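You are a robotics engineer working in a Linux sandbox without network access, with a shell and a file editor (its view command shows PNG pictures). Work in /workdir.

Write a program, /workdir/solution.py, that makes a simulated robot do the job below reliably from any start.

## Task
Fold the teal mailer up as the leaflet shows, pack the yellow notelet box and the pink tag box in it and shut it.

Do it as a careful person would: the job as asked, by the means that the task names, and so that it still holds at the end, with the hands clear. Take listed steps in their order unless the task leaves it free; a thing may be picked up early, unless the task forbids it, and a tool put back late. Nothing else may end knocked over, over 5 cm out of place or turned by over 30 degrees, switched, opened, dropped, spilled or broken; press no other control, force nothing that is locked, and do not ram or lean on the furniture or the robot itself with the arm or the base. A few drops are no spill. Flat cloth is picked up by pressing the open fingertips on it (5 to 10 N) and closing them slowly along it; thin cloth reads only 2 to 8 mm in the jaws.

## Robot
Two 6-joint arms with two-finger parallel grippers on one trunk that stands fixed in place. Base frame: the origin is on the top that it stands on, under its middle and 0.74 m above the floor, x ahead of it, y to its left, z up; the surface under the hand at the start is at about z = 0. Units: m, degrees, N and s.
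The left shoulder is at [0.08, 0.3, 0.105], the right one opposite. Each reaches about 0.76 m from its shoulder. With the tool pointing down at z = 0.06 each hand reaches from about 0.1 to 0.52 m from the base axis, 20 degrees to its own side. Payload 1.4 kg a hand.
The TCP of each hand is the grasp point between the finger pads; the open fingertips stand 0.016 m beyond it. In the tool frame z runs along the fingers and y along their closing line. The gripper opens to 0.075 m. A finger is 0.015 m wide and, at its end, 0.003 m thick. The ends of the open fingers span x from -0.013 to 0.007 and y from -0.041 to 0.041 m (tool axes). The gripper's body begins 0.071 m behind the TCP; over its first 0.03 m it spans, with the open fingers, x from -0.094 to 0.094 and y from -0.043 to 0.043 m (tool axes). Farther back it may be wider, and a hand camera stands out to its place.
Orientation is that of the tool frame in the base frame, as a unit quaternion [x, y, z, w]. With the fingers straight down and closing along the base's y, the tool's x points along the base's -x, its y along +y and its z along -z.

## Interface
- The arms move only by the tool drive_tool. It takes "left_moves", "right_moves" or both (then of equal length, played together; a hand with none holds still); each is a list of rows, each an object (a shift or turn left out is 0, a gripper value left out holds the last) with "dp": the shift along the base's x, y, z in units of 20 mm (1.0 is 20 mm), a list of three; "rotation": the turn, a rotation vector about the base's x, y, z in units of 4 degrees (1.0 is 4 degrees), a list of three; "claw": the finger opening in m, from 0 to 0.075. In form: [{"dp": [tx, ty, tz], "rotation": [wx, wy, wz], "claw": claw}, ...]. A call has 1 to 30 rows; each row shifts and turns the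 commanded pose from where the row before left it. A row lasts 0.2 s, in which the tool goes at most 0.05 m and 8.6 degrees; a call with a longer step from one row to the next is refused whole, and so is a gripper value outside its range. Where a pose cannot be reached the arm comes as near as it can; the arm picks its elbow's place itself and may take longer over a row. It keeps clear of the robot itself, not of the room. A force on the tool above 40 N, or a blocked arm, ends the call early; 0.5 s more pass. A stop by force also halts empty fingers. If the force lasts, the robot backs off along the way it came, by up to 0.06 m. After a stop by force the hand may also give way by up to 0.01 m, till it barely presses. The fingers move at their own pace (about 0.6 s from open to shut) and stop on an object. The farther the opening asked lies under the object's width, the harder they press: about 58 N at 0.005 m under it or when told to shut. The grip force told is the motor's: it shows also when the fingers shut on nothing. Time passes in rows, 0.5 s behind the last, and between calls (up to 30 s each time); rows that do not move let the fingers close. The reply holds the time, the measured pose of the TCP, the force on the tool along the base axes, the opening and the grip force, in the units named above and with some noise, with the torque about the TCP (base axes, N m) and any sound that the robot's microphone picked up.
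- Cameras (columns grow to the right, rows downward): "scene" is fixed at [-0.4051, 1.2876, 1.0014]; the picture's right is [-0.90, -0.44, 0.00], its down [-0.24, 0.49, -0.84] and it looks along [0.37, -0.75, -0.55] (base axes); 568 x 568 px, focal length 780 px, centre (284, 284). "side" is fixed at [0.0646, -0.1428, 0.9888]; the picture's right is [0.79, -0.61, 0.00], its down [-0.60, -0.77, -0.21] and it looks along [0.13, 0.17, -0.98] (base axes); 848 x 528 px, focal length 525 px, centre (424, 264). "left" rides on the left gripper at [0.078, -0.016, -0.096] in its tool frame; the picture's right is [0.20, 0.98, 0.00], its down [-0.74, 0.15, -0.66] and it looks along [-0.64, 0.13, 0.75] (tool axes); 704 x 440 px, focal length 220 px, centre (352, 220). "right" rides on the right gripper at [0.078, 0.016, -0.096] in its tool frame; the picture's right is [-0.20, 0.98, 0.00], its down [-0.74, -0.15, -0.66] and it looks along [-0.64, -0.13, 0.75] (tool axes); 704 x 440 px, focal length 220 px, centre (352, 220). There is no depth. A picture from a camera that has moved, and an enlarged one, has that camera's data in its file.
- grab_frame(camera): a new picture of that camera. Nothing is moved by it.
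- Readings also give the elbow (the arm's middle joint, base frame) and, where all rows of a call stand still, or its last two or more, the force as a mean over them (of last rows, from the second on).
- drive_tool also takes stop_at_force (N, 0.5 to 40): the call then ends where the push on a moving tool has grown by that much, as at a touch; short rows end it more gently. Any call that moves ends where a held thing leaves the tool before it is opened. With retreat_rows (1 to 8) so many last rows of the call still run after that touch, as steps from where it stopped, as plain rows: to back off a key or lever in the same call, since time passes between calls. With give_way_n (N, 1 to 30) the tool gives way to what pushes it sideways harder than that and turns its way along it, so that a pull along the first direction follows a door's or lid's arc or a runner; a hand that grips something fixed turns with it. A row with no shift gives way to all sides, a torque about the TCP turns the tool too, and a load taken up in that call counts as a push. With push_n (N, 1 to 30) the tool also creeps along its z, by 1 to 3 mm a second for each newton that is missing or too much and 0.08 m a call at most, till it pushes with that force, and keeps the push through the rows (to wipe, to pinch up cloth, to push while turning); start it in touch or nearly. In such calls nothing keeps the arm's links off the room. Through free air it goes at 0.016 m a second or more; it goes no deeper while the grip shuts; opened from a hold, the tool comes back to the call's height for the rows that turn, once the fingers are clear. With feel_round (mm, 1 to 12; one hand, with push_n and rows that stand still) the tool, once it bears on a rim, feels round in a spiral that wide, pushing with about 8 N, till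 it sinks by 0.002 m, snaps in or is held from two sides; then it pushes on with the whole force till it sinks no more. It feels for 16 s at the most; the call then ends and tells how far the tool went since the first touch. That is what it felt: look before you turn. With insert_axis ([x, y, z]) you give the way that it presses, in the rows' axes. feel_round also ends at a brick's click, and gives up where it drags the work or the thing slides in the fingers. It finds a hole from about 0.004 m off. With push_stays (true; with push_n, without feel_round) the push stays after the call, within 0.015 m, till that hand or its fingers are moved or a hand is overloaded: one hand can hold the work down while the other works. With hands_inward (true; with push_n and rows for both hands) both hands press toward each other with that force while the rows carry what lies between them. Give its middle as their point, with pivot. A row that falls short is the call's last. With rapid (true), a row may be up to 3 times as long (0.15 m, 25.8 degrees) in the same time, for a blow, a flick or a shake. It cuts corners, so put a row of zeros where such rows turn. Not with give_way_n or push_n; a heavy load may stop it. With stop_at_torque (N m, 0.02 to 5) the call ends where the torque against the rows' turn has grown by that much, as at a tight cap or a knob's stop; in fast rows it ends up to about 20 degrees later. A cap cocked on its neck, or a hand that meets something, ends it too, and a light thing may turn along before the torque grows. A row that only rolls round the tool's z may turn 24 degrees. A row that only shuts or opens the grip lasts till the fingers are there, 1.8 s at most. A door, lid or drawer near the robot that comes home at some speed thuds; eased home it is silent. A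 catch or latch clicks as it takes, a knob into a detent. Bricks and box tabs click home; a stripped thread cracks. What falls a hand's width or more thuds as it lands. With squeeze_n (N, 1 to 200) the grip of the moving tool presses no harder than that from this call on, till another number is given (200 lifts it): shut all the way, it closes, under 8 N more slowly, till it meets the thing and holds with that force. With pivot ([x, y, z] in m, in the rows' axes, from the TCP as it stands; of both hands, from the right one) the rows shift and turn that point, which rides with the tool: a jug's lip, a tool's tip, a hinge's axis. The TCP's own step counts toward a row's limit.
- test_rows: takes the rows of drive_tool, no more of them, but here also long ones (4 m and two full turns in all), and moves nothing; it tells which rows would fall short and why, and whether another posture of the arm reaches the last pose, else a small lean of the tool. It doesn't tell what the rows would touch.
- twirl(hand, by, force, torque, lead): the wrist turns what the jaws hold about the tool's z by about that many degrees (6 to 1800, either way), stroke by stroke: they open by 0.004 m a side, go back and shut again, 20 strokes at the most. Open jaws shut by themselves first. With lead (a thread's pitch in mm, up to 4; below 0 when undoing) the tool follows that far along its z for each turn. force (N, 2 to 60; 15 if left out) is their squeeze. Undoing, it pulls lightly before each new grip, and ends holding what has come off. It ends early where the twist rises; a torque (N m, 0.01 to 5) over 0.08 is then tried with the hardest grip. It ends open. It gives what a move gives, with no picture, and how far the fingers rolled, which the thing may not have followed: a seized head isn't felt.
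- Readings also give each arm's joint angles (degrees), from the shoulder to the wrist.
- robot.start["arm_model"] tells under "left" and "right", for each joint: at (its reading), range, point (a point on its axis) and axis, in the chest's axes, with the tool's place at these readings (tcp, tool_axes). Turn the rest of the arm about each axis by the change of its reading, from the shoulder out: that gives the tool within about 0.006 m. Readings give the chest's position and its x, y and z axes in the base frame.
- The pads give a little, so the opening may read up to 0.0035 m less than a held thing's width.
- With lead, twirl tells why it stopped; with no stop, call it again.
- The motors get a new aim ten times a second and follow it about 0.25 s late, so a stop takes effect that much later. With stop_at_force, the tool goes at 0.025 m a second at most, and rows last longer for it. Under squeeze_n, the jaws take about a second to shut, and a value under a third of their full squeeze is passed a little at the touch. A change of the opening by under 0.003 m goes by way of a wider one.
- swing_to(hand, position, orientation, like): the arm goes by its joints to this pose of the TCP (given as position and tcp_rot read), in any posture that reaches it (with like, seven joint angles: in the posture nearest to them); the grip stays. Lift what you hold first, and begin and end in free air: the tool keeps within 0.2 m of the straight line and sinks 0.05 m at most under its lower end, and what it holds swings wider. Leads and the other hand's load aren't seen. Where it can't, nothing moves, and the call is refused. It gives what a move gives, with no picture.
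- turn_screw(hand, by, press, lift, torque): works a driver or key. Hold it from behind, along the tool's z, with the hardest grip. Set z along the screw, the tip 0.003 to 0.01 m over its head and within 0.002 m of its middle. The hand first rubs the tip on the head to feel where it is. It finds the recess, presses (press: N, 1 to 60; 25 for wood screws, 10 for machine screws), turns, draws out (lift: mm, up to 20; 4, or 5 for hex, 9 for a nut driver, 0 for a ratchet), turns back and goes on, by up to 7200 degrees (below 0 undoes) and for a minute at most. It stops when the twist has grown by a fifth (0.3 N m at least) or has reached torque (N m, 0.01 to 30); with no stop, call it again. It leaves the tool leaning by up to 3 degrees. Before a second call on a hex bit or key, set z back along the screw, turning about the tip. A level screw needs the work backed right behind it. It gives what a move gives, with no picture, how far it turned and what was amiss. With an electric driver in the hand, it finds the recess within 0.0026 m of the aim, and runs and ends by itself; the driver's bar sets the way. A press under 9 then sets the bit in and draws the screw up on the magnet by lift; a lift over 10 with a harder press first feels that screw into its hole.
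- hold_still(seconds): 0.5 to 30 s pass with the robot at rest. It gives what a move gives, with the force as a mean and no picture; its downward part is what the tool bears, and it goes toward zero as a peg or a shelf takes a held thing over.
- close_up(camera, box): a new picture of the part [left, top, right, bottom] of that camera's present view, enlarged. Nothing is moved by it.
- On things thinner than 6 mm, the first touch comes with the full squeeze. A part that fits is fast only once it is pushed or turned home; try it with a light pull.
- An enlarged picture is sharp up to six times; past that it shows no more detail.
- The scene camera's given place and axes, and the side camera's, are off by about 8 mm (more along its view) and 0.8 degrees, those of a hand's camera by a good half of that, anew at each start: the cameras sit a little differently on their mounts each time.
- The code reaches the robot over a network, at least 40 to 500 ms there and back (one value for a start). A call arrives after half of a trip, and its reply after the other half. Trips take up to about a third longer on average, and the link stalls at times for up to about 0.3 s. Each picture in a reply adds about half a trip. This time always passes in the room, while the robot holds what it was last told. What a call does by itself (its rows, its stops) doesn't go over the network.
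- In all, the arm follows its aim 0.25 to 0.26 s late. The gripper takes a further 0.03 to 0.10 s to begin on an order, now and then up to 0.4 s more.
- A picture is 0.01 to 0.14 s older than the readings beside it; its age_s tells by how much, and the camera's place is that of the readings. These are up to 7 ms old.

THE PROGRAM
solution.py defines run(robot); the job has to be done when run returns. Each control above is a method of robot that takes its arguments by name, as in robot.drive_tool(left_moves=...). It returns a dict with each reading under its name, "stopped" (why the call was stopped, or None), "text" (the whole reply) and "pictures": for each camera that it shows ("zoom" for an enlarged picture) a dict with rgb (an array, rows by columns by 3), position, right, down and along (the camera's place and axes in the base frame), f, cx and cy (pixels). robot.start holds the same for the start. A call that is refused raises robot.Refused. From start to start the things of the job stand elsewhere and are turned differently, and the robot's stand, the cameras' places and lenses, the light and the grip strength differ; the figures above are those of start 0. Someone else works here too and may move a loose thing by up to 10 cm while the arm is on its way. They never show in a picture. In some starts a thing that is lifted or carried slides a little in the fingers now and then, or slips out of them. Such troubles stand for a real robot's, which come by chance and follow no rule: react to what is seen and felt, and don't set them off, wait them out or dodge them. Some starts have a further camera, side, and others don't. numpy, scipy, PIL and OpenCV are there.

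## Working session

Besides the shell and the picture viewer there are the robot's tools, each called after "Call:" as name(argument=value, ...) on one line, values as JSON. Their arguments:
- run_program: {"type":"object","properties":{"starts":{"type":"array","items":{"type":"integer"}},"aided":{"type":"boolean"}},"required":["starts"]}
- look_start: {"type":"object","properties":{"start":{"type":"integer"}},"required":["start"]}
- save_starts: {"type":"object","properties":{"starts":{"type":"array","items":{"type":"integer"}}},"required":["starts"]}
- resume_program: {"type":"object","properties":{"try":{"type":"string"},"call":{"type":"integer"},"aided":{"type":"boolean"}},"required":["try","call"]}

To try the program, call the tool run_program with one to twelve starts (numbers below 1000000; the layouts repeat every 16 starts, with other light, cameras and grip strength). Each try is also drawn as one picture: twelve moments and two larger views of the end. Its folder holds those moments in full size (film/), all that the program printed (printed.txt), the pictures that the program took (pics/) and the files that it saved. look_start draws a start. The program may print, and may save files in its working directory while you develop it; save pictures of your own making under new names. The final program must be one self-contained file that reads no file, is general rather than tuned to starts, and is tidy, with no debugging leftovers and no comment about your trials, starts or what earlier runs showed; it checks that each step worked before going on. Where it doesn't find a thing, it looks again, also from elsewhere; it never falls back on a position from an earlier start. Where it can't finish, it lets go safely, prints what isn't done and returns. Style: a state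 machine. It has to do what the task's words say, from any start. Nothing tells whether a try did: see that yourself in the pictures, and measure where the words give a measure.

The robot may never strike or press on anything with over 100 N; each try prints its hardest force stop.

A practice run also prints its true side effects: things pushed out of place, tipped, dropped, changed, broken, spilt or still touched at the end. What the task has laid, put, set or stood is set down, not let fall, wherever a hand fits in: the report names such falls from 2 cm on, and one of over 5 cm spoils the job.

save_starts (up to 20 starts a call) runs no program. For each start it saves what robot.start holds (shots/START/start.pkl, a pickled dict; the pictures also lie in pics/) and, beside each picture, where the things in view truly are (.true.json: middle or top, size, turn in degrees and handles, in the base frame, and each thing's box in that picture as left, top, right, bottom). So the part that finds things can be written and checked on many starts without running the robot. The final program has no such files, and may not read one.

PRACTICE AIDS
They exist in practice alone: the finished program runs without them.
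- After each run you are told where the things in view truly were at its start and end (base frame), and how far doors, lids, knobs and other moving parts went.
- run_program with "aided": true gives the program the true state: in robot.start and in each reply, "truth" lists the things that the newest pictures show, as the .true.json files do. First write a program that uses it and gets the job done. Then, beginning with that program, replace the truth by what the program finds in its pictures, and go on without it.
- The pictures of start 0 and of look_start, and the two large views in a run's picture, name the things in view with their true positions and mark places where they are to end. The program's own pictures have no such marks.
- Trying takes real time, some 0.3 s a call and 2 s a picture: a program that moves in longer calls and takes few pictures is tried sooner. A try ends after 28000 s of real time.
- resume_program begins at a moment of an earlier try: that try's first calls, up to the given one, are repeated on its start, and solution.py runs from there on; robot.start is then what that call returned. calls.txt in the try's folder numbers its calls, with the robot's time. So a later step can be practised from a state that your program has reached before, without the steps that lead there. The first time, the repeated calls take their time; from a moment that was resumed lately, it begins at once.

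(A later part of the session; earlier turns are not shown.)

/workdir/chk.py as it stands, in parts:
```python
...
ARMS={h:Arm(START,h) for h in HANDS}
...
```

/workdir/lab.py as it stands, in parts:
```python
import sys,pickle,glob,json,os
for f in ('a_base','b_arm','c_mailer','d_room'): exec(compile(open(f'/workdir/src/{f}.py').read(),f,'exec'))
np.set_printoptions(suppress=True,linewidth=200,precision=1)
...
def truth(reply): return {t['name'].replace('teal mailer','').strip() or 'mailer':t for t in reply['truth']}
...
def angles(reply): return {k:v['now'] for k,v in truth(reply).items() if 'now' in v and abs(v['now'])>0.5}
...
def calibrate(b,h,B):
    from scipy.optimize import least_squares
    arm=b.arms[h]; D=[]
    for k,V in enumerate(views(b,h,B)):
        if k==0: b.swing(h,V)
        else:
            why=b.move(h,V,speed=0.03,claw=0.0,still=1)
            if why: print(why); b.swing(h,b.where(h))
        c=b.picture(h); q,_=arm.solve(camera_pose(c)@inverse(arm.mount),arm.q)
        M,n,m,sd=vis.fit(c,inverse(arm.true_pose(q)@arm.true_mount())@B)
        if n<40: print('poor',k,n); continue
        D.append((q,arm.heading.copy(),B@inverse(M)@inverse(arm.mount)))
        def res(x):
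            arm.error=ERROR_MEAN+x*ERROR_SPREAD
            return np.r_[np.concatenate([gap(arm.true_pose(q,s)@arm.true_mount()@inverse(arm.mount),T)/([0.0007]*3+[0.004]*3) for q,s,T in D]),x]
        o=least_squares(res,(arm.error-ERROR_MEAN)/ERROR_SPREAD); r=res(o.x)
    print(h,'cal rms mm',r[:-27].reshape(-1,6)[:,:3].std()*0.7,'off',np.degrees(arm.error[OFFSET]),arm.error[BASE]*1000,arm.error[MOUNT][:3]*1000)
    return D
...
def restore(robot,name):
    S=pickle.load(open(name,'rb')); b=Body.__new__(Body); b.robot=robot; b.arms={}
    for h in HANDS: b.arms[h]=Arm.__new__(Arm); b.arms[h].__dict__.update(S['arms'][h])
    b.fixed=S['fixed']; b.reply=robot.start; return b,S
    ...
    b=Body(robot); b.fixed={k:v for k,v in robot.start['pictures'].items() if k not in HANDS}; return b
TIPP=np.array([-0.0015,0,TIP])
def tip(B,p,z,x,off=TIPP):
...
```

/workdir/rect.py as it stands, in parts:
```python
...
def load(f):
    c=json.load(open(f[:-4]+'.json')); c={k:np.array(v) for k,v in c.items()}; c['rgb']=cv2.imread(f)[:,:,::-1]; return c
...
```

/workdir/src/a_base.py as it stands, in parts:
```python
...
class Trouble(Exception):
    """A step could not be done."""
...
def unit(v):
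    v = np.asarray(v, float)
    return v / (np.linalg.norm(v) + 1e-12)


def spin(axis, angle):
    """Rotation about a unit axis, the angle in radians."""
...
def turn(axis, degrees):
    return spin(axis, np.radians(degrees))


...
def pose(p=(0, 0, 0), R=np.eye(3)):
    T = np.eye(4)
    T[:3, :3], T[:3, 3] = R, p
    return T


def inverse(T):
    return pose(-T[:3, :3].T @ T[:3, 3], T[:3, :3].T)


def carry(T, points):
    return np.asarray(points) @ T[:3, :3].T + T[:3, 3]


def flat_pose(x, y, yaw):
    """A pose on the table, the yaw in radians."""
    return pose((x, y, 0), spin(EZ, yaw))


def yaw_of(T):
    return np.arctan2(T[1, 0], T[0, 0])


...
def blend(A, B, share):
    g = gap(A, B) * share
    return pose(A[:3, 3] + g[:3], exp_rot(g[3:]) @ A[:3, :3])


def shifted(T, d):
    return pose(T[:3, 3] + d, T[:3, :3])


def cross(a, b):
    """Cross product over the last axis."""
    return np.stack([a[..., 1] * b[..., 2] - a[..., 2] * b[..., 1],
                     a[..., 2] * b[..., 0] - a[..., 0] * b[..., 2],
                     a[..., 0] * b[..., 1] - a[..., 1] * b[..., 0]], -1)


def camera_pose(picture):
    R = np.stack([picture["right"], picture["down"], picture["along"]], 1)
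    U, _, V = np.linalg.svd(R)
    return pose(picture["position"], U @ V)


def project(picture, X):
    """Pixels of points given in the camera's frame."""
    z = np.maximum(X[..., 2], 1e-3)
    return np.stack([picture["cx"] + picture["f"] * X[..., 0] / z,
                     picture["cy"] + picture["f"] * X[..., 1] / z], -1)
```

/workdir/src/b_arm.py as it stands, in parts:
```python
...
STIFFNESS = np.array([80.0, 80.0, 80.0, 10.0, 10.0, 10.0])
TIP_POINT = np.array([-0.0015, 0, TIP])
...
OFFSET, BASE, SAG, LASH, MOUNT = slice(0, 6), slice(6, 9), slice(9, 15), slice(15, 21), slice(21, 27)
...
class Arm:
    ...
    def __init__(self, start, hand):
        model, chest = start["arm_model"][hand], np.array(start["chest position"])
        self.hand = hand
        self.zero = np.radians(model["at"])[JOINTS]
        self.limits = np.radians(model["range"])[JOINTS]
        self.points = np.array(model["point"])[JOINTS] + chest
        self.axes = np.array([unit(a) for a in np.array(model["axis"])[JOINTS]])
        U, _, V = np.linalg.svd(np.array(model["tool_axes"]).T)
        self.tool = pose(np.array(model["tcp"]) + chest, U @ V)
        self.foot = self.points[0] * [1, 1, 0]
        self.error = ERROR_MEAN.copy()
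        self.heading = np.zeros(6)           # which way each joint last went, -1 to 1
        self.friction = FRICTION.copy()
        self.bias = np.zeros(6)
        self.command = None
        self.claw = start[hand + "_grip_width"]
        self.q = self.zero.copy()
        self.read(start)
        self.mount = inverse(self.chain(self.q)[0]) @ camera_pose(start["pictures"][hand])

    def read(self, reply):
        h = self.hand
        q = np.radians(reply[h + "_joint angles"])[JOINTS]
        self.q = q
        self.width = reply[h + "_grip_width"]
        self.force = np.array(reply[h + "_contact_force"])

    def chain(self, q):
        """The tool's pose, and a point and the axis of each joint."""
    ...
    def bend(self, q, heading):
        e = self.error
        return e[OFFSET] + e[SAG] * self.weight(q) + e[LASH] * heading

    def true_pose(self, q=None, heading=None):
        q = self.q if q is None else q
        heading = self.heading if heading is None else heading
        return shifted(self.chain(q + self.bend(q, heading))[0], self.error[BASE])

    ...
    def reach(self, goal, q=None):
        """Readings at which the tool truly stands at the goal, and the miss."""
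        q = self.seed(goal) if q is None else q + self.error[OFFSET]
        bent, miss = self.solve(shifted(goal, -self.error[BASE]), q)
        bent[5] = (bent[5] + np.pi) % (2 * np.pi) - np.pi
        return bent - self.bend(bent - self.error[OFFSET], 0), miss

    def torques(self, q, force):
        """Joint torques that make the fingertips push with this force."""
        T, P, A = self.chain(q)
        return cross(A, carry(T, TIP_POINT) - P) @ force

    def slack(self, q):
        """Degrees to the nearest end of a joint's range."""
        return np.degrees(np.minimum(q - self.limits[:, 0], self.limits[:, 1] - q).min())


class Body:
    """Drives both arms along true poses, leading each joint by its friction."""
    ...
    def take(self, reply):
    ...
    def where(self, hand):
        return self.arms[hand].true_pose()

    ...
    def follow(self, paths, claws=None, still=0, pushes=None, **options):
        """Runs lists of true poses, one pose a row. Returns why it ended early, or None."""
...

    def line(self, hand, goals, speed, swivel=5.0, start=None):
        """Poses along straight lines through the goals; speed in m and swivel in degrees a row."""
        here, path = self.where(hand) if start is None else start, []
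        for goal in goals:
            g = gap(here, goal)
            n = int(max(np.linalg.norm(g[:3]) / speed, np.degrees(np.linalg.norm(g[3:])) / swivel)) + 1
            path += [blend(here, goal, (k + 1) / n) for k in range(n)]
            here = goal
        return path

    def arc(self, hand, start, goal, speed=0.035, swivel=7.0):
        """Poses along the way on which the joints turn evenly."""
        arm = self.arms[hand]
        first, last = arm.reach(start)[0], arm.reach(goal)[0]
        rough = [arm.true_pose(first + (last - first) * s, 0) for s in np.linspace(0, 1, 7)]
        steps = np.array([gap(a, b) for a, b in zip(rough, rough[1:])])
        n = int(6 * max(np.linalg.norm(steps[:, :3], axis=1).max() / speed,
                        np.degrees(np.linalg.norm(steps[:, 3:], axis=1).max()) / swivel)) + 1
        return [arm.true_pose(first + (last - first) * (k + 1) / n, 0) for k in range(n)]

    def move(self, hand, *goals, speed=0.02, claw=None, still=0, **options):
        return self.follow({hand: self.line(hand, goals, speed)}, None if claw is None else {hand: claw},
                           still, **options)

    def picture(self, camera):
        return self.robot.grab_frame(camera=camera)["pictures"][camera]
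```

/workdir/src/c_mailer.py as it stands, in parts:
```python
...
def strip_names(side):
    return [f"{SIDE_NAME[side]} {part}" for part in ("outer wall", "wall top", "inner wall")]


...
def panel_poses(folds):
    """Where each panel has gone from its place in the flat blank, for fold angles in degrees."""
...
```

Call:
run_program(starts=[15], aided=true)

```text
start 15: the program crashed; ended at 197 s after 115 calls; force stops 0; side effects: order box is still touched; order box front is still touched; picture: runs/020_start15/film.png
truly, at the start (base frame, m): teal mailer middle [0.217, 0.009, 0.002], turned 87.0 degrees; yellow notelet box middle [0.201, -0.343, 0.009], turned 94.0 degrees; teal mailer inside top [0.213, 0.009, 0.003], turned 87.0 degrees; pink tag box middle [0.238, 0.41, 0.009], turned -61.0 degrees; teal mailer left front ear middle [0.295, -0.105, 0.002], turned to -0.0 degrees (shut 90.0, open 0.0); teal mailer left inner wall middle [0.207, -0.172, 0.002], turned to 0.0 degrees (shut 90.0, open 0.0); teal mailer left wall top middle [0.209, -0.14, 0.002], turned to 0.0 degrees (shut 90.0, open 0.0); teal mailer left outer wall middle [0.21, -0.108, 0.002], turned to -0.0 degrees (shut 90.0, open 0.0); teal mailer right inner wall middle [0.228, 0.191, 0.002], turned to 0.0 degrees (shut 90.0, open 0.0); teal mailer front wall middle [0.302, 0.004, 0.002], turned to 0.0 degrees (shut 90.0, open 0.0); teal mailer right wall top middle [0.226, 0.159, 0.002], turned to 0.0 degrees (shut 90.0, open 0.0); teal mailer left back ear middle [0.127, -0.096, 0.002], turned to 0.0 degrees (shut 90.0, open 0.0); second type tray middle [0.195, 0.3, -0.202], turned 90.0 degrees; teal mailer right outer wall middle [0.224, 0.126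, 0.002], turned to -0.0 degrees (shut 90.0, open 0.0); teal mailer right front ear middle [0.308, 0.114, 0.002], turned to -0.0 degrees (shut 90.0, open 0.0); teal mailer right back ear middle [0.14, 0.124, 0.002], turned to 0.0 degrees (shut 90.0, open 0.0)
truly, at the end (base frame, m): teal mailer middle [0.217, 0.01, 0.002], turned 87.0 degrees; yellow notelet box middle [0.201, -0.343, 0.009], turned 94.0 degrees; teal mailer inside top [0.213, 0.01, 0.003], turned 87.0 degrees; pink tag box middle [0.238, 0.41, 0.009], turned -61.0 degrees; teal mailer right front ear middle [0.307, 0.115, 0.002], turned to 0.0 degrees (shut 90.0, open 0.0); teal mailer front wall middle [0.302, 0.005, 0.002], turned to 0.0 degrees (shut 90.0, open 0.0); teal mailer right outer wall middle [0.224, 0.127, 0.002], turned to 0.0 degrees (shut 90.0, open 0.0); teal mailer back wall middle [0.132, 0.014, 0.002], turned to 0.0 degrees (shut 90.0, open 0.0); teal mailer right back ear middle [0.139, 0.124, 0.002], turned to 0.0 degrees (shut 90.0, open 0.0); teal mailer right wall top middle [0.225, 0.159, 0.002], turned to -0.0 degrees (shut 90.0, open 0.0); teal mailer right inner wall middle [0.227, 0.191, 0.002], turned to -0.0 degrees (shut 90.0, open 0.0); teal mailer left outer wall middle [0.211, -0.108, 0.002], turned to 0.0 degrees (shut 90.0, open 0.0); teal mailer lid middle [0.048, 0.019, 0.002], turned to -0.0 degrees (shut 90.0, open 0.0); teal mailer left back ear middle [0.127, -0.095, 0.002], turned to 0.0 degrees (shut 90.0, open 0.0); teal mailer right lid wing middle [0.053, 0.117, 0.002], turned to 0.0 degrees (shut 90.0, open 0.0); teal mailer left front ear middle [0.295, -0.104, 0.002], turned to -0.0 degrees (shut 90.0, open 0.0)
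truly, parts that move: teal mailer left front ear turns from 90 (shut) to 0 (open) degrees: -0 at the start, -0 to -0 on the way, -0 at the end; teal mailer left inner wall turns from 90 (shut) to 0 (open) degrees: 0 at the start, 0 to 0 on the way, 0 at the end; teal mailer left wall top turns from 90 (shut) to 0 (open) degrees: 0 at the start, 0 to 0 on the way, 0 at the end; teal mailer left outer wall turns from 90 (shut) to 0 (open) degrees: -0 at the start, -0 to -0 on the way, 0 at the end; teal mailer right inner wall turns from 90 (shut) to 0 (open) degrees: 0 at the start, 0 to 0 on the way, -0 at the end; teal mailer front wall turns from 90 (shut) to 0 (open) degrees: 0 at the start, 0 to 6.4 on the way, 0 at the end; teal mailer right wall top turns from 90 (shut) to 0 (open) degrees: 0 at the start, 0 to 0 on the way, -0 at the end; teal mailer left back ear turns from 90 (shut) to 0 (open) degrees: 0 at the start, 0 to 0 on the way, 0 at the end
left cal rms mm 0.6827832395269366 off [-1.  -0.2  0.5 -0.2 -1.2 -0.5] [-3.4  1.3  1.5] [-0.9  2.2 -6.9]
right hand out of reach, approached as far as the arm can: row 15 (row 15: the arm would meet the other arm; short by 0.002 m and 4.0 degrees)
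right cal rms mm 0.7091417405742276 off [ 0.  -0.1  0.1  2.5  0.9 -1.2] [ 8.6  0.3 -3.7] [ 4.5 -0.5  9.2]
(4, 0, 0) z0.7 r51.7 w0.0 | up z3.8 r51.6 w3.1 F-9.2| 6:4.5 4:4.5 2:3.7 0:3.7 -2:3.7 rest 1.3
(10, 0, 0) z1.4 r51.9 w1.1 | up z4.2 r50.3 w5.2 F-6.9| 6:6.2 4:6.4 2:5.7 0:5.7 -2:5.5 rest 0.9
(4, 20, 0) z2.9 r51.2 w0.8 | up z3.2 r50.4 w4.3 F-8.5| 6:4.9 4:5.0 2:5.1 0:5.1 -2:1.1 rest 1.1
(10, 20, 0) z2.7 r50.8 w1.0 | up z3.8 r50.1 w4.2 F-8.2| 6:4.3 4:4.2 2:4.2 0:4.3 -2:4.3 rest 0.7
(4, 0, 20) z1.0 r53.7 w0.0 | up z3.1 r53.6 w2.9 F-8.0| rest 0.4
(4, 20, 20) z2.6 r53.0 w0.4 | up z4.7 r52.8 w5.6 F-10.3| 6:5.0 4:5.0 2:5.0 0:5.0 -2:1.2 rest 1.2
Traceback (most recent call last):
  File "solution.py", line 18, in run
    j.trace(h,[P(a,r) for a in A],push=[N*(-out*cd(a)-EZ*sd(a))+EZ for a in A],still=1)
    ~~~~~~~^^^^^^^^^^^^^^^^^^^^^^^^^^^^^^^^^^^^^^^^^^^^^^^^^^^^^^^^^^^^^^^^^^^^^^^^^^^^
  File "/workdir/job.py", line 43, in trace
    s.check(s.b.follow({h:[s.B@g for g in poses]},None if claw is None else {h:claw},still,None if push is None else {h:np.array(push)@s.B[:3,:3].T}))
    ~~~~~~~^^^^^^^^^^^^^^^^^^^^^^^^^^^^^^^^^^^^^^^^^^^^^^^^^^^^^^^^^^^^^^^^^^^^^^^^^^^^^^^^^^^^^^^^^^^^^^^^^^^^^^^^^^^^^^^^^^^^^^^^^^^^^^^^^^^^^^^^^^^
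  File "/workdir/job.py", line 34, in check
    if why: raise Trouble(why)
            ^^^^^^^^^^^^^^^^^^
lab.Trouble: left hand out of reach, approached as far as the arm can: row 3 (row 3: the arm would meet the other arm; short by 0.005 m and 1.0 degrees)
```

```bash
cd /workdir
grep -n hold_still runs/020*/calls.txt; python - <<'E'
import json,numpy as np
for s in (0,1,2,3,6,10,11,12,4,15):
    T={}
    for cam in ('scene','side','left','right'):
        try:
            for t in json.load(open(f'shots/{s}/pics/000_{cam}.true.json'))['things']: T[t['name']]=t
        except Exception as e: pass
    L=T.get('mailer leaflet'); m=T['teal mailer']
    if not L: print(s,None); continue
    a=np.radians(L['yaw']); c=np.array(L['centre'][:2]); ex=np.array([np.cos(a),np.sin(a)]); ey=np.array([-ex[1],ex[0]])
    f=c-ey*L['size'][1]/2
    print(s,m['centre'][:2],m['yaw'],'leaflet yaw',L['yaw'],L['size'],'foot',np.round(f-ex*.21,3),np.round(f+ex*.21,3))
E
```

```text
39:39 82.9 s hold_still
0 [0.135, 0.119] -82.0 leaflet yaw -78.0 [0.42, 0.193, 0.265] foot [0.439 0.288] [ 0.526 -0.122]
1 [0.165, 0.098] -58.0 leaflet yaw -92.0 [0.42, 0.193, 0.265] foot [0.46  0.292] [ 0.445 -0.128]
2 None
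3 [0.145, -0.08] -109.0 leaflet yaw -79.0 [0.42, 0.193, 0.265] foot [0.411 0.13 ] [ 0.491 -0.283]
6 [0.148, 0.029] -102.0 leaflet yaw -80.0 [0.42, 0.193, 0.265] foot [0.424 0.201] [ 0.497 -0.213]
10 [0.437, -0.261] 4.0 leaflet yaw 8.0 [0.42, 0.193, 0.265] foot [0.308 0.053] [0.724 0.112]
11 [0.135, -0.13] -110.0 leaflet yaw -77.0 [0.42, 0.193, 0.265] foot [0.397 0.014] [ 0.491 -0.395]
12 [0.152, -0.011] -121.0 leaflet yaw -78.0 [0.42, 0.193, 0.265] foot [0.425 0.142] [ 0.512 -0.268]
4 None
15 None
```

```bash
cd /workdir; cat > src/d_room.py <<'E'


# ---------------------------------------------------------------- clearance

FINGER_BALLS = np.array([(-1, 1, 12, 5), (-4, 3, -8, 8), (-18, 3, -6, 5), (-4, 7, -32, 9), (-22, 7, -26, 9),
                         (-39, 7, -28, 7), (-6, 11, -57, 12), (-32, 11, -55, 12), (-58, 11, -52, 11),
                         (-85, 11, -63, 11)]) * MM
PALM_BALLS = np.array([(x, y, -81, 13) for x in (-86, -59, -32, -6) for y in (-30, 0, 30)] +
                      [(-44, 0, z, 31) for z in (-115, -145)] + [(5, 0, -114, 10), (42, 0, -110, 14)]) * MM
FINGERS = 2 * len(FINGER_BALLS)
HAND = FINGERS + len(PALM_BALLS) + 1
LINK_RADIUS = 0.036
POST = 0.026, 0.176                          # radius and height
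ARM_BASE = 0.078, 0.165
UNREACHABLE = -1.0


def hull(arm, q, opening):
    """Balls (x, y, z, radius) that fill fingers, palm, camera and links."""
    T, P, _ = arm.chain(q)
    finger = FINGER_BALLS + (0, opening / 2, 0, 0)
    hand = np.vstack([finger, finger * (1, -1, 1, 1), PALM_BALLS, np.r_[arm.mount[:3, 3], 0.02]])
    hand[:, :3] = carry(T, hand[:, :3])
    links = np.vstack([np.linspace(P[j], P[j + 1], n) for j, n in ((1, 6), (2, 7), (3, 3))])
    return np.vstack([hand, np.c_[links, np.full(len(links), LINK_RADIUS)]])


def ball_gap(a, b):
    return (np.linalg.norm(a[:, None, :3] - b[None, :, :3], axis=2) - a[:, None, 3] - b[None, :, 3]).min()


def column_gap(balls, foot, radius, height):
    """Gap to an upright column with a round head."""
    d = balls[:, :3] - foot
    d[:, 2] = np.maximum(d[:, 2] - (height - radius), 0)
    return (np.linalg.norm(d, axis=1) - radius - balls[:, 3]).min()


def plate_gap(balls, T, corners, thickness):
    """Gap to a plate whose underside has these corners in the plane z = 0 of the pose T."""
    X = carry(inverse(T), balls[:, :3])
    sides = np.roll(corners, -1, 0) - corners
    d = X[:, None, :2] - corners
    along = np.clip((d * sides).sum(2) / ((sides * sides).sum(1) + 1e-12), 0, 1)
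    aside = np.linalg.norm(d - along[..., None] * sides, axis=2).min(1)
    level = (d[..., 1] < 0) != (d[..., 1] < sides[:, 1])
    inside = (level & (d[..., 0] < d[..., 1] * sides[:, 0] / (sides[:, 1] + 1e-15))).sum(1) % 2 == 1
    over = np.maximum(np.abs(X[:, 2] - thickness / 2) - thickness / 2, 0)
    return (np.hypot(np.where(inside, 0, aside), over) - balls[:, 3]).min()


class Stance:
    """An arm at one pose: the space it truly fills, and that which the robot's own guard reckons with."""

    def __init__(self, arm, q, opening, force=np.zeros(3)):
        told = q + arm.torques(q, force) / STIFFNESS
        self.arm, self.q = arm, q
        self.true = hull(arm, q + arm.bend(q, 0), opening) + np.r_[arm.error[BASE], 0]
        self.told = hull(arm, told, opening)
        self.slack = min(arm.slack(q), arm.slack(told))

    def own_gap(self):
        """The least gap to the table, the post, the arms' bases and the joints' ends (a degree for 3 mm)."""
        foot = self.arm.foot
        gaps = [3 * MM * (self.slack - 1), (self.true[FINGERS:, 2] - self.true[FINGERS:, 3]).min()]
        for balls in (self.true, self.told):
            gaps += [column_gap(balls, np.zeros(3), *POST), column_gap(balls[:HAND], foot, *ARM_BASE),
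                     column_gap(balls[:HAND], foot * (1, -1, 1), *ARM_BASE)]
        return min(gaps)

    def gap_to(self, other):
        return min(ball_gap(self.true, other.true), ball_gap(self.told, other.told))


class Room:
    """Knows what stands where, and finds free ways for the hands."""

    def __init__(self, body):
        self.body = body
        self.plates = {}                     # name: (pose, corners, thickness)

    def stances(self, hand, poses, opening, force=np.zeros(3)):
        """The arm at each of the poses, or None if one is out of reach."""
        arm, q, found = self.body.arms[hand], None, []
        for T in poses:
            q, miss = arm.reach(T, q)
            if miss > 1e-3:
                return None
            found.append(Stance(arm, q, opening, force))
        return found

    def now(self, hand):
        arm = self.body.arms[hand]
        stance = Stance(arm, arm.q, arm.width)
        stance.told = hull(arm, arm.aim, arm.width)
        return stance

    def gap(self, stances, plates=(), others=()):
        """The least gap of the stances to the robot, to the plates and to the other arm's stances."""
        if stances is None:
            return UNREACHABLE
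        balls = np.vstack([s.true for s in stances])
        return min([s.own_gap() for s in stances] + [plate_gap(balls, *plate) for plate in plates] +
                   [s.gap_to(o) for s in stances for o in others])

    def way(self, hand, goal, opening, plates):
        """Poses that lead to the goal, as clear of everything as can be, and their least gap."""
        arm, start = self.body.arms[hand], self.body.where(hand)
        other = [self.now(partner(hand))]
        first, (last, miss) = arm.q, arm.reach(goal)
        if miss > 1e-3:
            raise Trouble(f"the {hand} hand cannot reach")

        def least(qs):
            return self.gap([Stance(arm, q, opening) for q in qs], plates, other)

        def raised(T, height):
            q, miss = arm.reach(shifted(T, height * EZ))
            return [np.clip(q, arm.limits[:, 0] + 0.05, arm.limits[:, 1] - 0.05)] if miss < 1e-3 else []

        enough = min(0.012, least([first]) - 0.002, least([last]) - 0.002)
        rest = [arm.reach(rest_pose(arm))[0]]
        routes = [[]]
        for height in (0.04, 0.09):
            up, down = raised(start, height), raised(goal, height)
            routes += [down, up, up + down]
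        routes += [rest, up + rest + down, raised(start, 0.15) + rest + raised(goal, 0.15)]
        best = None
        for route in routes:
            knots = [first] + route + [last]
            qs = np.vstack([np.linspace(a, b, int(np.abs(b - a).max() / 0.09) + 3) for a, b in zip(knots, knots[1:])])
            found = least(qs), knots
            if best is None or found[0] > best[0]:
                best = found
            if found[0] >= enough:
                break
        return [T for a, b in zip(best[1], best[1][1:]) for T in arm.sweep(a, b)], best[0]


def partner(hand):
    return HANDS[1 - HANDS.index(hand)]


def facing(along, x_axis):
    """The tool's orientation from the way its fingers point and the side its camera is on."""
    z = unit(along)
    x = unit(x_axis - z * np.dot(x_axis, z))
    return np.stack([x, np.cross(z, x), z], 1)


def rest_pose(arm):
    out = unit((1, -0.5 * np.sign(arm.foot[1]), 0))
    return pose(arm.foot + 0.2 * out + 0.19 * EZ, facing(0.55 * out - EZ, -out))
E
python - <<'E'
s=open('src/b_arm.py').read()
a=s.index('    def arc(self'); b=s.index('    def move(self')
s=s[:a]+s[b:]
s=s.replace('''    def torques(self''','''    def sweep(self, first, last, speed=0.035, swivel=7.0):
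        """True poses, one a row, along which the joints turn evenly between two postures."""
        rough = [self.true_pose(q, 0) for q in np.linspace(first, last, 7)]
        steps = 6 * np.array([gap(a, b) for a, b in zip(rough, rough[1:])])
        n = int(max(np.linalg.norm(steps[:, :3], axis=1).max() / speed,
                    np.degrees(np.linalg.norm(steps[:, 3:], axis=1).max()) / swivel)) + 1
        return [self.true_pose(q, 0) for q in np.linspace(first, last, n + 1)[1:]]

    def torques(self''')
s=s.replace("self.q = self.zero.copy()\n","self.q = self.aim = self.zero.copy()\n")
open('src/b_arm.py','w').write(s)
E
python - <<'E'
from chk import *
import time
for h in HANDS:
    a=ARMS[h]; q,m=a.reach(rest_pose(a)); print(np.degrees(q),m,Stance(a,q,0.075).own_gap(), Stance(a,q,0.075).true[:HAND].max(0)*1000,Stance(a,q,0.075).true[:HAND].min(0)*1000)
t=time.time()
for k in range(100): a.reach(rest_pose(a))
print(time.time()-t); t=time.time()
for k in range(100): Stance(a,q,0.075).own_gap()
print(time.time()-t)
E
```

```text
[ 26.6 -30.3 113.4  67.6  90.    0. ] 3.2624142174975113e-06 0.05814861372449904 [300.  264.1 338.2  31. ] [128.7 147.7 180.    5. ]
[ 26.6 -30.3 113.4  67.6  90.   -0. ] 3.261359414030718e-06 0.05813302867282407 [ 300.  -147.3  338.2   31. ] [ 129.4 -263.7  180.     5. ]
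0.07314896583557129
0.05453038215637207
```

```bash
cd /workdir; sed -i 's/out = unit((1, -0.5 \* np.sign(arm.foot\[1\]), 0))/out = EX/' src/d_room.py
cat > src/f_hands.py <<'E'


# ---------------------------------------------------------------- hand moves in the mailer's frame

def sin(degrees):
    return np.sin(np.radians(degrees))


def cos(degrees):
    return np.cos(np.radians(degrees))


def tool(side, tilt=0, lean=0, roll=0, yaw=0):
    """A hand that comes from one side, its camera outward and its jaws closing along y.

    Roll turns the camera to the front; tilt takes the wrist out to that side, lean takes it to the front.
    """
    return (turn(EZ, yaw) @ turn(EX, lean) @ turn(EY, side * tilt) @ turn(EZ, -side * roll) @
            facing(-EZ, side * EX))


def at(point, R, toward=None, opening=0.0):
    """The pose that puts the fingertips at a point (mm), or the tip of the finger that lies toward a direction."""
    offset = TIP_POINT if toward is None else TIP_POINT + EY * np.sign(R[:, 1] @ toward) * opening / 2
    return pose(np.array(point, float) * MM - R @ offset + 0.005 * abs(R[2, 0]) * EZ, R)


def between(rows, count):
    """Rows of numbers with that many steps from each to the next."""
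    rows = np.array(rows, float)
    return np.vstack([np.linspace(a, b, count + 1)[1:] for a, b in zip(rows, rows[1:])])


def best_of(options, score):
    """The option with the highest score, and that score."""
    scores = [score(option) for option in options]
    return options[int(np.argmax(scores))], max(scores)


class Hands:
    """Moves the hands round the mailer, whose place and folds it keeps."""

    def __init__(self, robot):
        self.robot = robot
        self.body = Body(robot)
        self.room = Room(self.body)
        self.place = np.eye(4)
        self.folds = {name: 0.0 for name in PANELS}

    def card(self, folds=None, place=None, names=PANELS):
        """The mailer's panels as plates."""
        poses = panel_poses(self.folds if folds is None else {**self.folds, **folds})
        place = self.place if place is None else place
        return [(place @ poses[name], PANELS[name].corners, CARD * MM) for name in names]

    def things(self):
        return list(self.room.plates.values())

    def stances(self, hand, poses, opening=0.0, force=(0, 0, 0), place=None):
        place = self.place if place is None else place
        return self.room.stances(hand, [place @ T for T in poses], opening, place[:3, :3] @ force)

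    def here(self, hand):
        return inverse(self.place) @ self.body.where(hand)

    def tip(self, hand, toward=None):
        """Where the fingertips are (mm), or the tip of the finger that lies toward a direction."""
        T = self.here(hand)
        return (T[:3, 3] - at((0, 0, 0), T[:3, :3], toward, self.body.arms[hand].claw)[:3, 3]) / MM

    def run(self, paths, claws=None, pushes=None, still=0):
        """Runs poses, and forces to push with, given in the mailer's frame."""
        why = self.body.follow({h: [self.place @ T for T in path] for h, path in paths.items()}, claws, still,
                               {h: np.array(f, float) @ self.place[:3, :3].T for h, f in (pushes or {}).items()})
        if why:
            raise Trouble(why)

    def trace(self, hand, poses, claw=None, push=None, still=0):
        self.run({hand: poses}, None if claw is None else {hand: claw}, None if push is None else {hand: push}, still)

    def slide(self, hand, *goals, speed=0.015, **options):
        self.trace(hand, self.body.line(self.here(hand), goals, speed), **options)

    def travel(self, hand, goal, claw=None):
        """Goes to a pose by a way that is clear of everything."""
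        arm = self.body.arms[hand]
        opening = max(arm.width, claw or 0)
        path, _ = self.room.way(hand, self.place @ goal, opening, self.things() + self.card())
        self.trace(hand, [inverse(self.place) @ T for T in path], claw)

    def rest(self, hand):
        self.travel(hand, inverse(self.place) @ rest_pose(self.body.arms[hand]))

    def press(self, hand, T, force, claw, height=0.04):
        """Comes down on a pose from above and keeps pressing there."""
        self.travel(hand, shifted(T, height * EZ), claw)
        heights = np.r_[np.arange(height - 0.012, 0.012, -0.012), 0.012, 0.012, 0.009, 0.006, 0.003, np.zeros(5)]
        shares = np.r_[np.zeros(len(heights) - 4), 0.25, 0.5, 0.75, 1]
        self.trace(hand, [shifted(T, z * EZ) for z in heights], push=np.outer(shares, -force * EZ))

    def withdraw(self, hand, *shifts, claw=None):
        """Stops pushing, and leaves by these shifts (mm)."""
        T = self.here(hand)
        goals = [shifted(T, d * MM) for d in np.cumsum(np.array(shifts, float), 0)]
        self.trace(hand, [T] * (2 if claw is None else 4) + self.body.line(T, goals, 0.015), claw)

    def wait(self, seconds):
        self.body.take(self.robot.hold_still(seconds=seconds))
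E
python - <<'E'
s=open('src/b_arm.py').read()
a=s.index('    def line(self'); b=s.index('    def picture(self')
s=s[:a]+'''    @staticmethod
    def line(here, goals, speed, swivel=6.0):
        """Poses along straight lines through the goals; speed in m and swivel in degrees a row."""
        path = []
        for goal in goals:
            g = gap(here, goal)
            n = int(max(np.linalg.norm(g[:3]) / speed, np.degrees(np.linalg.norm(g[3:])) / swivel)) + 1
            path += [blend(here, goal, (k + 1) / n) for k in range(n)]
            here = goal
        return path

'''+s[b:]
open('src/b_arm.py','w').write(s)
s=open('lab.py').read()
s=s.replace("for f in ('a_base','b_arm','c_mailer','d_room'): exec(compile(open(f'/workdir/src/{f}.py').read(),f,'exec'))","for f in sorted(glob.glob('/workdir/src/*.py')): exec(compile(open(f).read(),f,'exec'))")
s=s.replace("why=b.move(h,V,speed=0.03,claw=0.0,still=1)","why=b.follow({h:b.line(b.where(h),[V],0.03)},{h:0.0},1)")
s=s[:s.index("TIPP=np.array")]+'''TIPP=TIP_POINT
def sd(a): return np.sin(np.radians(a))
def cd(a): return np.cos(np.radians(a))
'''
open('lab.py','w').write(s)
E
cat > src/g_walls.py <<'E'


# ---------------------------------------------------------------- the front and back walls

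WALL = LID_FOLD - END_FOLD                   # height of a wall
HOLD = 20.0                                  # N with which a hand holds the card down
BITE = 9.0                                   # N with which a pad bears on an edge to lift it
WIDE = 0.075
ROOMY = 0.02                                 # a gap beyond which more is no better
TIGHT = 0.002                                # the least gap that is dared


class Walls(Hands):
    """Raises the front and back walls, and moves the mailer by its front wall."""

    def lift_edge(self, hand, fold, out, length, R, opening, top):
        """Bears on a flap's edge with a pad and takes it up by friction. Tells whether it held."""
        def pad(angle, radius):
            return at(fold + radius * (out * cos(angle) + EZ * sin(angle)) - 2 * EZ, R, out, opening)

        self.press(hand, pad(0, length + 8), 3, opening)
        shares = np.array([0.3, 0.5, 0.7, 0.9, 1, 1])
        self.trace(hand, [pad(0, length + d) for d in (6, 4, 2, 0, 0, 0)],
                   push=np.outer(shares, -BITE * out) - 2 * EZ, still=1)
        radius = (self.tip(hand, out) - fold) @ out
        angles = np.r_[0, 0, 1:7, 8:top:2.5, top]
        self.trace(hand, [pad(a, radius) for a in angles], still=1,
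                   push=[EZ - BITE * (out * cos(a) + EZ * sin(a) / 2) for a in angles])
        tip = self.tip(hand, out) - fold
        self.note(f"seat {radius:.1f} -> {np.hypot(tip @ out, tip[2]):.1f} z {tip[2]:.1f}")
        held = np.hypot(tip @ out, tip[2]) > radius - 8 and abs(radius - length + 4) < 9
        back = [pad(a, radius) for a in np.linspace(top, 18, 5)] if held else [pad(top + 10, radius)]
        self.trace(hand, back + [pad(18, length + 12)] * 2)
        return held

    def front_lift_plan(self):
        """The lifting hand's side, place along the wall and turn, and the holding hand's pose."""
        def lifter(option):
            hand, side, u, tilt, yaw = option
            R = tool(side, tilt, 5, yaw=yaw)
            free = self.stances(hand, [at((u, -LID_FOLD - 9, 0), R, -EY, WIDE)], WIDE)
            pushing = self.stances(hand, [at((u, -LID_FOLD, 0), R, -EY, WIDE), at((u, -95, 30), R, -EY, WIDE)],
                                   WIDE, BITE * EY)
            over = self.stances(hand, [at((u, -35, 30), tool(side, tilt, 18), -EY, 0.045)], 0.045, 4 * EY)
            return free + pushing + over if free and pushing and over else None

        def ease(option):
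            return min(self.room.gap(lifter(option), self.things()), ROOMY) - 1e-4 * (option[3] + 3 * abs(option[4]))

        options = [(hand, side, u, tilt, yaw) for hand in HANDS for side in SIDES for u in (-72, -50, -28, 28, 50, 72)
                   for tilt in (0, 15, 30) for yaw in (0, -20, 20)]
        plans = []
        for option in sorted(options, key=ease, reverse=True)[:14]:
            other, taken = partner(option[0]), lifter(option)
            if taken:
                holds = [at((option[2] + du, v, 2), tool(side, tilt, lean)) for side in SIDES for du in (0, -12, 12)
                         for v in (28, 40) for tilt in (15, 32, 46) for lean in (-12, -28)]
                hold, room = best_of(holds, lambda T: min(ROOMY, self.room.gap(
                    self.stances(other, [T], 0, -HOLD * EZ), self.things(), taken)))
                plans.append((min(room, self.room.gap(taken, self.things())), ease(option) + room, option, hold))
        room, _, option, hold = max(plans, key=lambda plan: (plan[0] > TIGHT, plan[1]))
        self.note(f"plan {option} room {room * 1000:.0f}")
        if room < TIGHT:
            raise Trouble("there is no room to lift the front wall")
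        return option, hold

    def raise_front(self):
        (hand, side, u, tilt, yaw), hold = self.front_lift_plan()
        R, fold = tool(side, tilt, 5, yaw=yaw), np.array([u, -END_FOLD, 0])
        self.rest(hand)
        self.press(partner(hand), hold, HOLD, 0.0)
        if self.folds["front wall"] > 8 or self.lift_edge(hand, fold, -EY, WALL, R, WIDE, 42):
            self.note("lifted")
            # y and z of the pad's tip, lean, share of the yaw, opening and force
            steps = between([(-124, 14, 5, 1, WIDE, 0), (-123, -1, 5, 1, WIDE, 0), (-112, -1, 5, 1, WIDE, 6),
                             (-110, 8, 5, 1, WIDE, 6), (-105, 18, 5, 1, WIDE, 5), (-97, 28, 6, 1, WIDE, 4),
                             (-80, 32, 8, 0.5, 0.06, 3), (-58, 33, 12, 0, 0.05, 3), (-34, 30, 18, 0, 0.045, 4)], 4)
            poses = [at((u, y, z), tool(side, tilt, lean, yaw=yaw * share), -EY, opening)
                     for y, z, lean, share, opening, _ in steps]
            self.travel(hand, poses[0], WIDE)
            self.trace(hand, poses, steps[:, 4], np.outer(steps[:, 5], EY))
            self.wait(10)
            self.note("over", hand)
            self.slide(hand, at((u, -66, 34), tool(side, tilt, 10), -EY, 0.045), speed=0.008)
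        self.withdraw(hand, (0, 0, 45))
        self.rest(hand)
        self.withdraw(partner(hand), (0, 0, 50))
        self.rest(partner(hand))

    def front_grip(self, side, u, tilt):
        """The pose in which a hand takes the standing front wall."""
        angle = self.folds["front wall"]
        return at((u, -END_FOLD - 30 * cos(angle), 30 * sin(angle)), tool(side, tilt, (90 - angle) / 2))

    def take_front(self, hand, T):
        """Shuts the hand on the front wall, and gives the pose in which it then holds it upright."""
        self.travel(hand, shifted(T, 0.045 * EZ), 0.055)
        self.slide(hand, T, still=1)
        self.trace(hand, [T] * 5, np.linspace(0.04, 0, 5), still=2)
        self.note(f"grip {self.body.arms[hand].width}")
        if self.body.arms[hand].width < 0.0005:
            self.let_go(hand)
            raise Trouble("the front wall is not in the fingers")

    def let_go(self, hand):
        self.withdraw(hand, (0, 0, 50), claw=0.05)
        self.rest(hand)

    def drag(self, goal):
        """Takes the mailer by its front wall toward a place, as far as one grip reaches."""
        shift = goal[:3, 3] - self.place[:3, 3]
        swivel = (yaw_of(goal) - yaw_of(self.place) + np.pi) % (2 * np.pi) - np.pi
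        count = int(max(np.linalg.norm(shift) / 0.012, abs(swivel) / np.radians(5))) + 2
        shares = np.linspace(0, 1, count)
        ahead = np.minimum(1, shares * max(1, abs(swivel) / np.radians(60)))
        places = [pose(self.place[:3, 3] + a * shift, spin(EZ, s * swivel) @ self.place[:3, :3])
                  for a, s in zip(ahead, shares)]
        for hand in HANDS:
            self.rest(hand)

        def progress(option):
            hand, *grip = option
            G, other, least = self.front_grip(*grip), [self.room.now(partner(hand))], ROOMY
            for k, place in enumerate(places):
                room = self.room.gap(self.stances(hand, [G, shifted(G, 0.045 * EZ)], 0.05, place=place),
                                     self.things(), other)
                if room < (2 * TIGHT if k < 3 else 0.01):
                    return k + least
                least = min(least, room)
            return count + least

        (hand, *grip), reached = best_of([(hand, side, u, tilt) for hand in HANDS for side in SIDES
                                          for u in (0, -55, 55) for tilt in (0, 22)], progress)
        self.note(f"drag {hand} {grip} {reached:.3f}/{count}")
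        if reached < 2:
            raise Trouble("there is no room to take the front wall")
        G = self.front_grip(*grip)
        self.take_front(hand, G)
        G = shifted(G, 0.003 * EZ)
        self.trace(hand, [inverse(self.place) @ place @ G for place in places[:int(reached)]], still=1)
        self.place = places[int(reached) - 1]
        self.let_go(hand)

    def tipped(self, G, angle):
        """The grip on the front wall when the floor is tipped up about the back fold."""
        back, front = PANELS["back wall"].pivot, PANELS["front wall"].pivot
        fold = back + turn(EX, -angle) @ (front - back)
        lean = (90 - self.folds["front wall"]) / 2
        return pose(fold, turn(EX, -(lean + 40) * angle / 108)) @ shifted(G, -front)

    def back_fold_plan(self, place):
        """The grip for tipping the floor, the hold on the back wall, and the least gap they leave."""
        back = PANELS["back wall"].pivot
        upright = place @ pose(back - turn(EX, -108) @ back, turn(EX, -108))
        raised = self.card(place=upright, names=["floor"] + strip_names(-1) + strip_names(1))

        def tipper(option):
            G = self.front_grip(*option[1:])
            return self.stances(option[0], [self.tipped(G, a) for a in (0, 35, 70, 108)], 0.02, place=place)

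        options = [(hand, side, side * u, tilt) for hand in HANDS for side in SIDES
                   for u in (55, 25, -25, -55) for tilt in (10, 22, 34, 44)]
        plans = [(UNREACHABLE, None, None)]
        for option in sorted(options, key=lambda o: -self.room.gap(tipper(o), self.things()))[:8]:
            taken = tipper(option)
            if taken:
                def room(T):
                    held = self.stances(partner(option[0]), [T], 0, -HOLD * EZ, place)
                    return self.room.gap(held, self.things() + raised, taken)

                hold, least = best_of([at((side * u, 98, 2), tool(side, tilt, lean)) for side in SIDES
                                       for u in (65, 30, 0) for tilt in (20, 35, 46) for lean in (-32, -42)], room)
                plans.append((min(least, self.room.gap(taken, self.things())), option, hold))
        return max(plans, key=lambda plan: plan[0])

    def raise_back(self):
        """Holds the back wall down and tips the floor up against it, which creases the fold between them."""
        room, option, hold = self.back_fold_plan(self.place)
        self.note(f"plan {option} room {room * 1000:.0f}")
        if room < TIGHT:
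            raise Trouble("there is no room to fold the back wall")
        hand, G = option[0], self.front_grip(*option[1:])
        self.take_front(hand, G)
        self.press(partner(hand), hold, HOLD, 0.0)
        angles = np.arange(0, 109, 3)
        self.trace(hand, [self.tipped(G, a) for a in angles],
                   push=[min(a / 15, 4) * (EY * cos(a) - EZ * sin(a)) for a in angles])
        self.note("tipped", hand)
        self.wait(30)
        self.trace(hand, [self.tipped(G, a) for a in np.arange(104, 60, -4)])
        self.withdraw(partner(hand), (0, 10, 40))
        self.rest(partner(hand))
        self.trace(hand, [self.tipped(G, a) for a in np.arange(60, -1, -4)], still=1)
        self.folds["back wall"] = 60
        self.let_go(hand)
E
cat > job.py <<'E'
from lab import *
Base=[c for c in (globals().get(n) for n in ('Lid','Packing','Sides','Walls')) if c][0]
class Dev(Base):
    def __init__(s,robot,state=None):
        if state is None: super().__init__(robot); s.fixed={k:v for k,v in robot.start['pictures'].items() if k not in HANDS}; s.T={}
        else:
            S=pickle.load(open(state if state.startswith('/') else f'/workdir/runs/{state}','rb')); b,S=restore(robot,S)
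            s.robot=robot; s.body=b; s.room=Room(b); s.fixed=b.fixed; s.place=S.get('B',np.eye(4)); s.folds=S.get('folds',{n:0. for n in PANELS}); s.room.plates=S.get('plates',{}); s.T=S.get('T',{})
        s.cam='side' if 'side' in s.fixed else 'scene'; s.grab(robot.start)
    def grab(s,reply):
        T=truth(reply); s.T.update(T)
        if 'mailer' in T:
            m=T['mailer']; y0=np.radians(m['yaw']); s.tilt=m['tilt']; y=y0
            P=[(PANELS[k].pivot[:2],T[k]['pivot'][:2]) for k in ('front wall','back wall','left outer wall','right outer wall') if k in T]+[((0,0),m['centre'][:2])]
            if len(P)>2 and m['tilt']<2:
                a,c=np.array(P).transpose(1,0,2); a0=a-a.mean(0); c0=c-c.mean(0)
                y=np.arctan2((a0[:,0]*c0[:,1]-a0[:,1]*c0[:,0]).sum(),(a0*c0).sum()); y=y0+np.clip((y-y0+np.pi)%(2*np.pi)-np.pi,-.009,.009)
            s.Bt=flat_pose(*m['centre'][:2],y)
    def true_folds(s): return {k:v['now'] for k,v in s.T.items() if 'now' in v}
    def snap(s,half=0.16,p=(0,0,0.04),cam=None):
        cam=cam or s.cam; c=s.fixed[cam]; X=carry(inverse(camera_pose(c)),carry(s.place,p)); u,v=project(c,X); h=c['f']*half/X[2]; H,W=c['rgb'].shape[:2]
        r=s.robot.close_up(camera=cam,box=[max(0,int(u-h*1.2)),max(0,int(v-h)),min(W,int(u+h*1.2)),min(H,int(v+h))]); s.grab(r)
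    def look(s,t='look',**k):
        s.snap(**k); s.note(t,fresh=False); s.sync()
    def sync(s):
        s.place=s.Bt; s.folds.update(s.true_folds())
        for n in ('yellow notelet box','pink tag box'):
            if n in s.T: t=s.T[n]; s.room.plates[n]=(flat_pose(*t['centre'][:2],np.radians(t['yaw'])),np.array([[1,1],[-1,1],[-1,-1],[1,-1]])*t['size'][:2]/2,0.017)
        if 'mailer leaflet' in s.T:
            t=s.T['mailer leaflet']; w,d,h=t['size']
            s.room.plates['leaflet']=(flat_pose(*t['centre'][:2],np.radians(t['yaw']))@pose((0,0,h/2),turn(EX,np.degrees(np.arctan2(h,d)))),np.array([[1,1],[-1,1],[-1,-1],[1,-1]])*[w/2,np.hypot(d,h)/2],0.004)
    def note(s,t,h=None,fresh=True):
        if fresh: s.grab(s.body.reply)
        d=inverse(s.place)@s.Bt
        f={''.join(w[0] for w in k.split())+('t' if k.endswith('top') else 'g' if k.endswith('wing') else ''):round(v) for k,v in s.true_folds().items() if abs(v)>2.5}
        f={k:v for k,v in f.items() if getattr(s,'last',{}).get(k)!=v or not fresh}; s.last={**getattr(s,'last',{}),**f}
        print(f"{s.body.reply['clock']:.0f}s",t,'|',' '.join(f'{k}{v}' for k,v in f.items()),f'B {d[0,3]*1000:.0f},{d[1,3]*1000:.0f},{np.degrees(yaw_of(d)):.0f}'+(f' tilt{s.tilt}' if s.tilt else ''),*((np.round(s.tip(h)).astype(int),np.round(s.place[:3,:3].T@s.body.arms[h].force).astype(int)) if h else ()))
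    def keep(s,name='state.pkl'):
        s.body.fixed=s.fixed; s.wait(0.5); keep(s.body,name,B=s.place,folds=s.folds,plates=s.room.plates,T=s.T); print('kept',name,s.body.reply['clock'])
E
python - <<'E'
s=open('lab.py').read()
s=s.replace("S=pickle.load(open(name,'rb')); b=Body.__new__","S=name if isinstance(name,dict) else pickle.load(open(name,'rb')); b=Body.__new__")
open('lab.py','w').write(s)
E
cat > solution.py <<'E'
import sys; sys.path.insert(0,'/workdir')
from job import *
def run(robot):
    j=Dev(robot,'006_start6/state.pkl'); j.place=flat_pose(0.148,0.029,np.radians(-101.8)); j.snap(0.3,cam='scene'); j.look()
    j.raise_front(); j.look()
    j.raise_back(); j.look()
    j.drag(flat_pose(0.215,0,-np.pi/2)); j.look()
    j.keep()
E
cat > off.py <<'E'
"offline planning checks with a fake robot"
from job import *
class Fake:
    def __init__(s,n): s.start=pickle.load(open(f'shots/{n}/start.pkl','rb')); s.start['truth']=[t for c in ('scene','side','left','right') if os.path.exists(f'shots/{n}/pics/000_{c}.true.json') for t in json.load(open(f'shots/{n}/pics/000_{c}.true.json'))['things']]
def make(n):
    j=Dev(Fake(n)); j.sync(); return j
if __name__=='__main__':
    import time
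    for n in range(16):
        j=make(n); t=time.time(); print(n,end=' ')
        try: j.front_lift_plan()
        except Trouble as e: print(e)
        j.folds['front wall']=70; p=j.back_fold_plan(j.place); print('    back',round(p[0]*1000),p[1],round(time.time()-t,1))
E
python off.py
```

```text
0 0s plan ('right', 1, 28, 0, 20) room 18 |  B 0,0,0
    back 18 ('left', -1, 55, 44) 5.3
1 0s plan ('left', -1, 50, 15, 0) room 20 |  B 0,0,-0
    back -21 ('left', -1, 55, 34) 5.6
2 0s plan ('left', -1, -28, 0, -20) room 20 |  B 0,0,-0
    back 6 ('right', 1, -25, 34) 5.2
3 0s plan ('right', 1, -72, 0, 0) room 15 |  B 0,0,-0
    back 10 ('right', 1, -55, 34) 5.3
4 0s plan ('right', -1, -50, 0, 0) room 20 |  B 0,0,-0
    back -19 ('left', 1, -25, 10) 5.6
5 0s plan ('left', -1, 50, 0, 0) room 20 |  B 0,0,-0
    back -47 ('right', -1, 55, 34) 6.5
6 0s plan ('right', 1, -72, 15, 20) room 20 |  B 0,0,0
    back 5 ('right', 1, -55, 44) 5.6
7 0s plan ('right', -1, -28, 0, 0) room 20 |  B 0,0,0
    back 14 ('right', -1, 25, 34) 6.3
8 0s plan ('right', -1, -28, 0, 0) room 20 |  B 0,0,-0
    back -23 ('right', -1, 25, 10) 6.4
9 0s plan ('right', -1, 50, 15, 0) room 20 |  B 0,0,0
    back 30 ('right', -1, -55, 22) 7.2
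10 0s plan ('right', -1, -72, 0, 0) room 20 |  B 0,0,0
    back 8 ('right', -1, 55, 34) 8.6
11 0s plan ('left', -1, -28, 0, 0) room 20 |  B 0,0,-0
    back 10 ('right', 1, -55, 44) 6.5
12 0s plan ('left', -1, -72, 15, 0) room 20 |  B 0,0,0
    back 7 ('right', 1, -25, 34) 5.9
13 0s plan ('left', 1, -72, 0, 0) room 20 |  B 0,0,-0
    back -29 ('left', 1, -25, 22) 6.3
14 0s plan ('left', -1, -28, 0, 0) room 20 |  B 0,0,-0
    back -21 ('left', 1, -55, 10) 7.4
15 0s plan ('left', 1, 28, 0, 0) room 20 |  B 0,0,-0
    back -11 ('right', -1, -55, 44) 5.6
```

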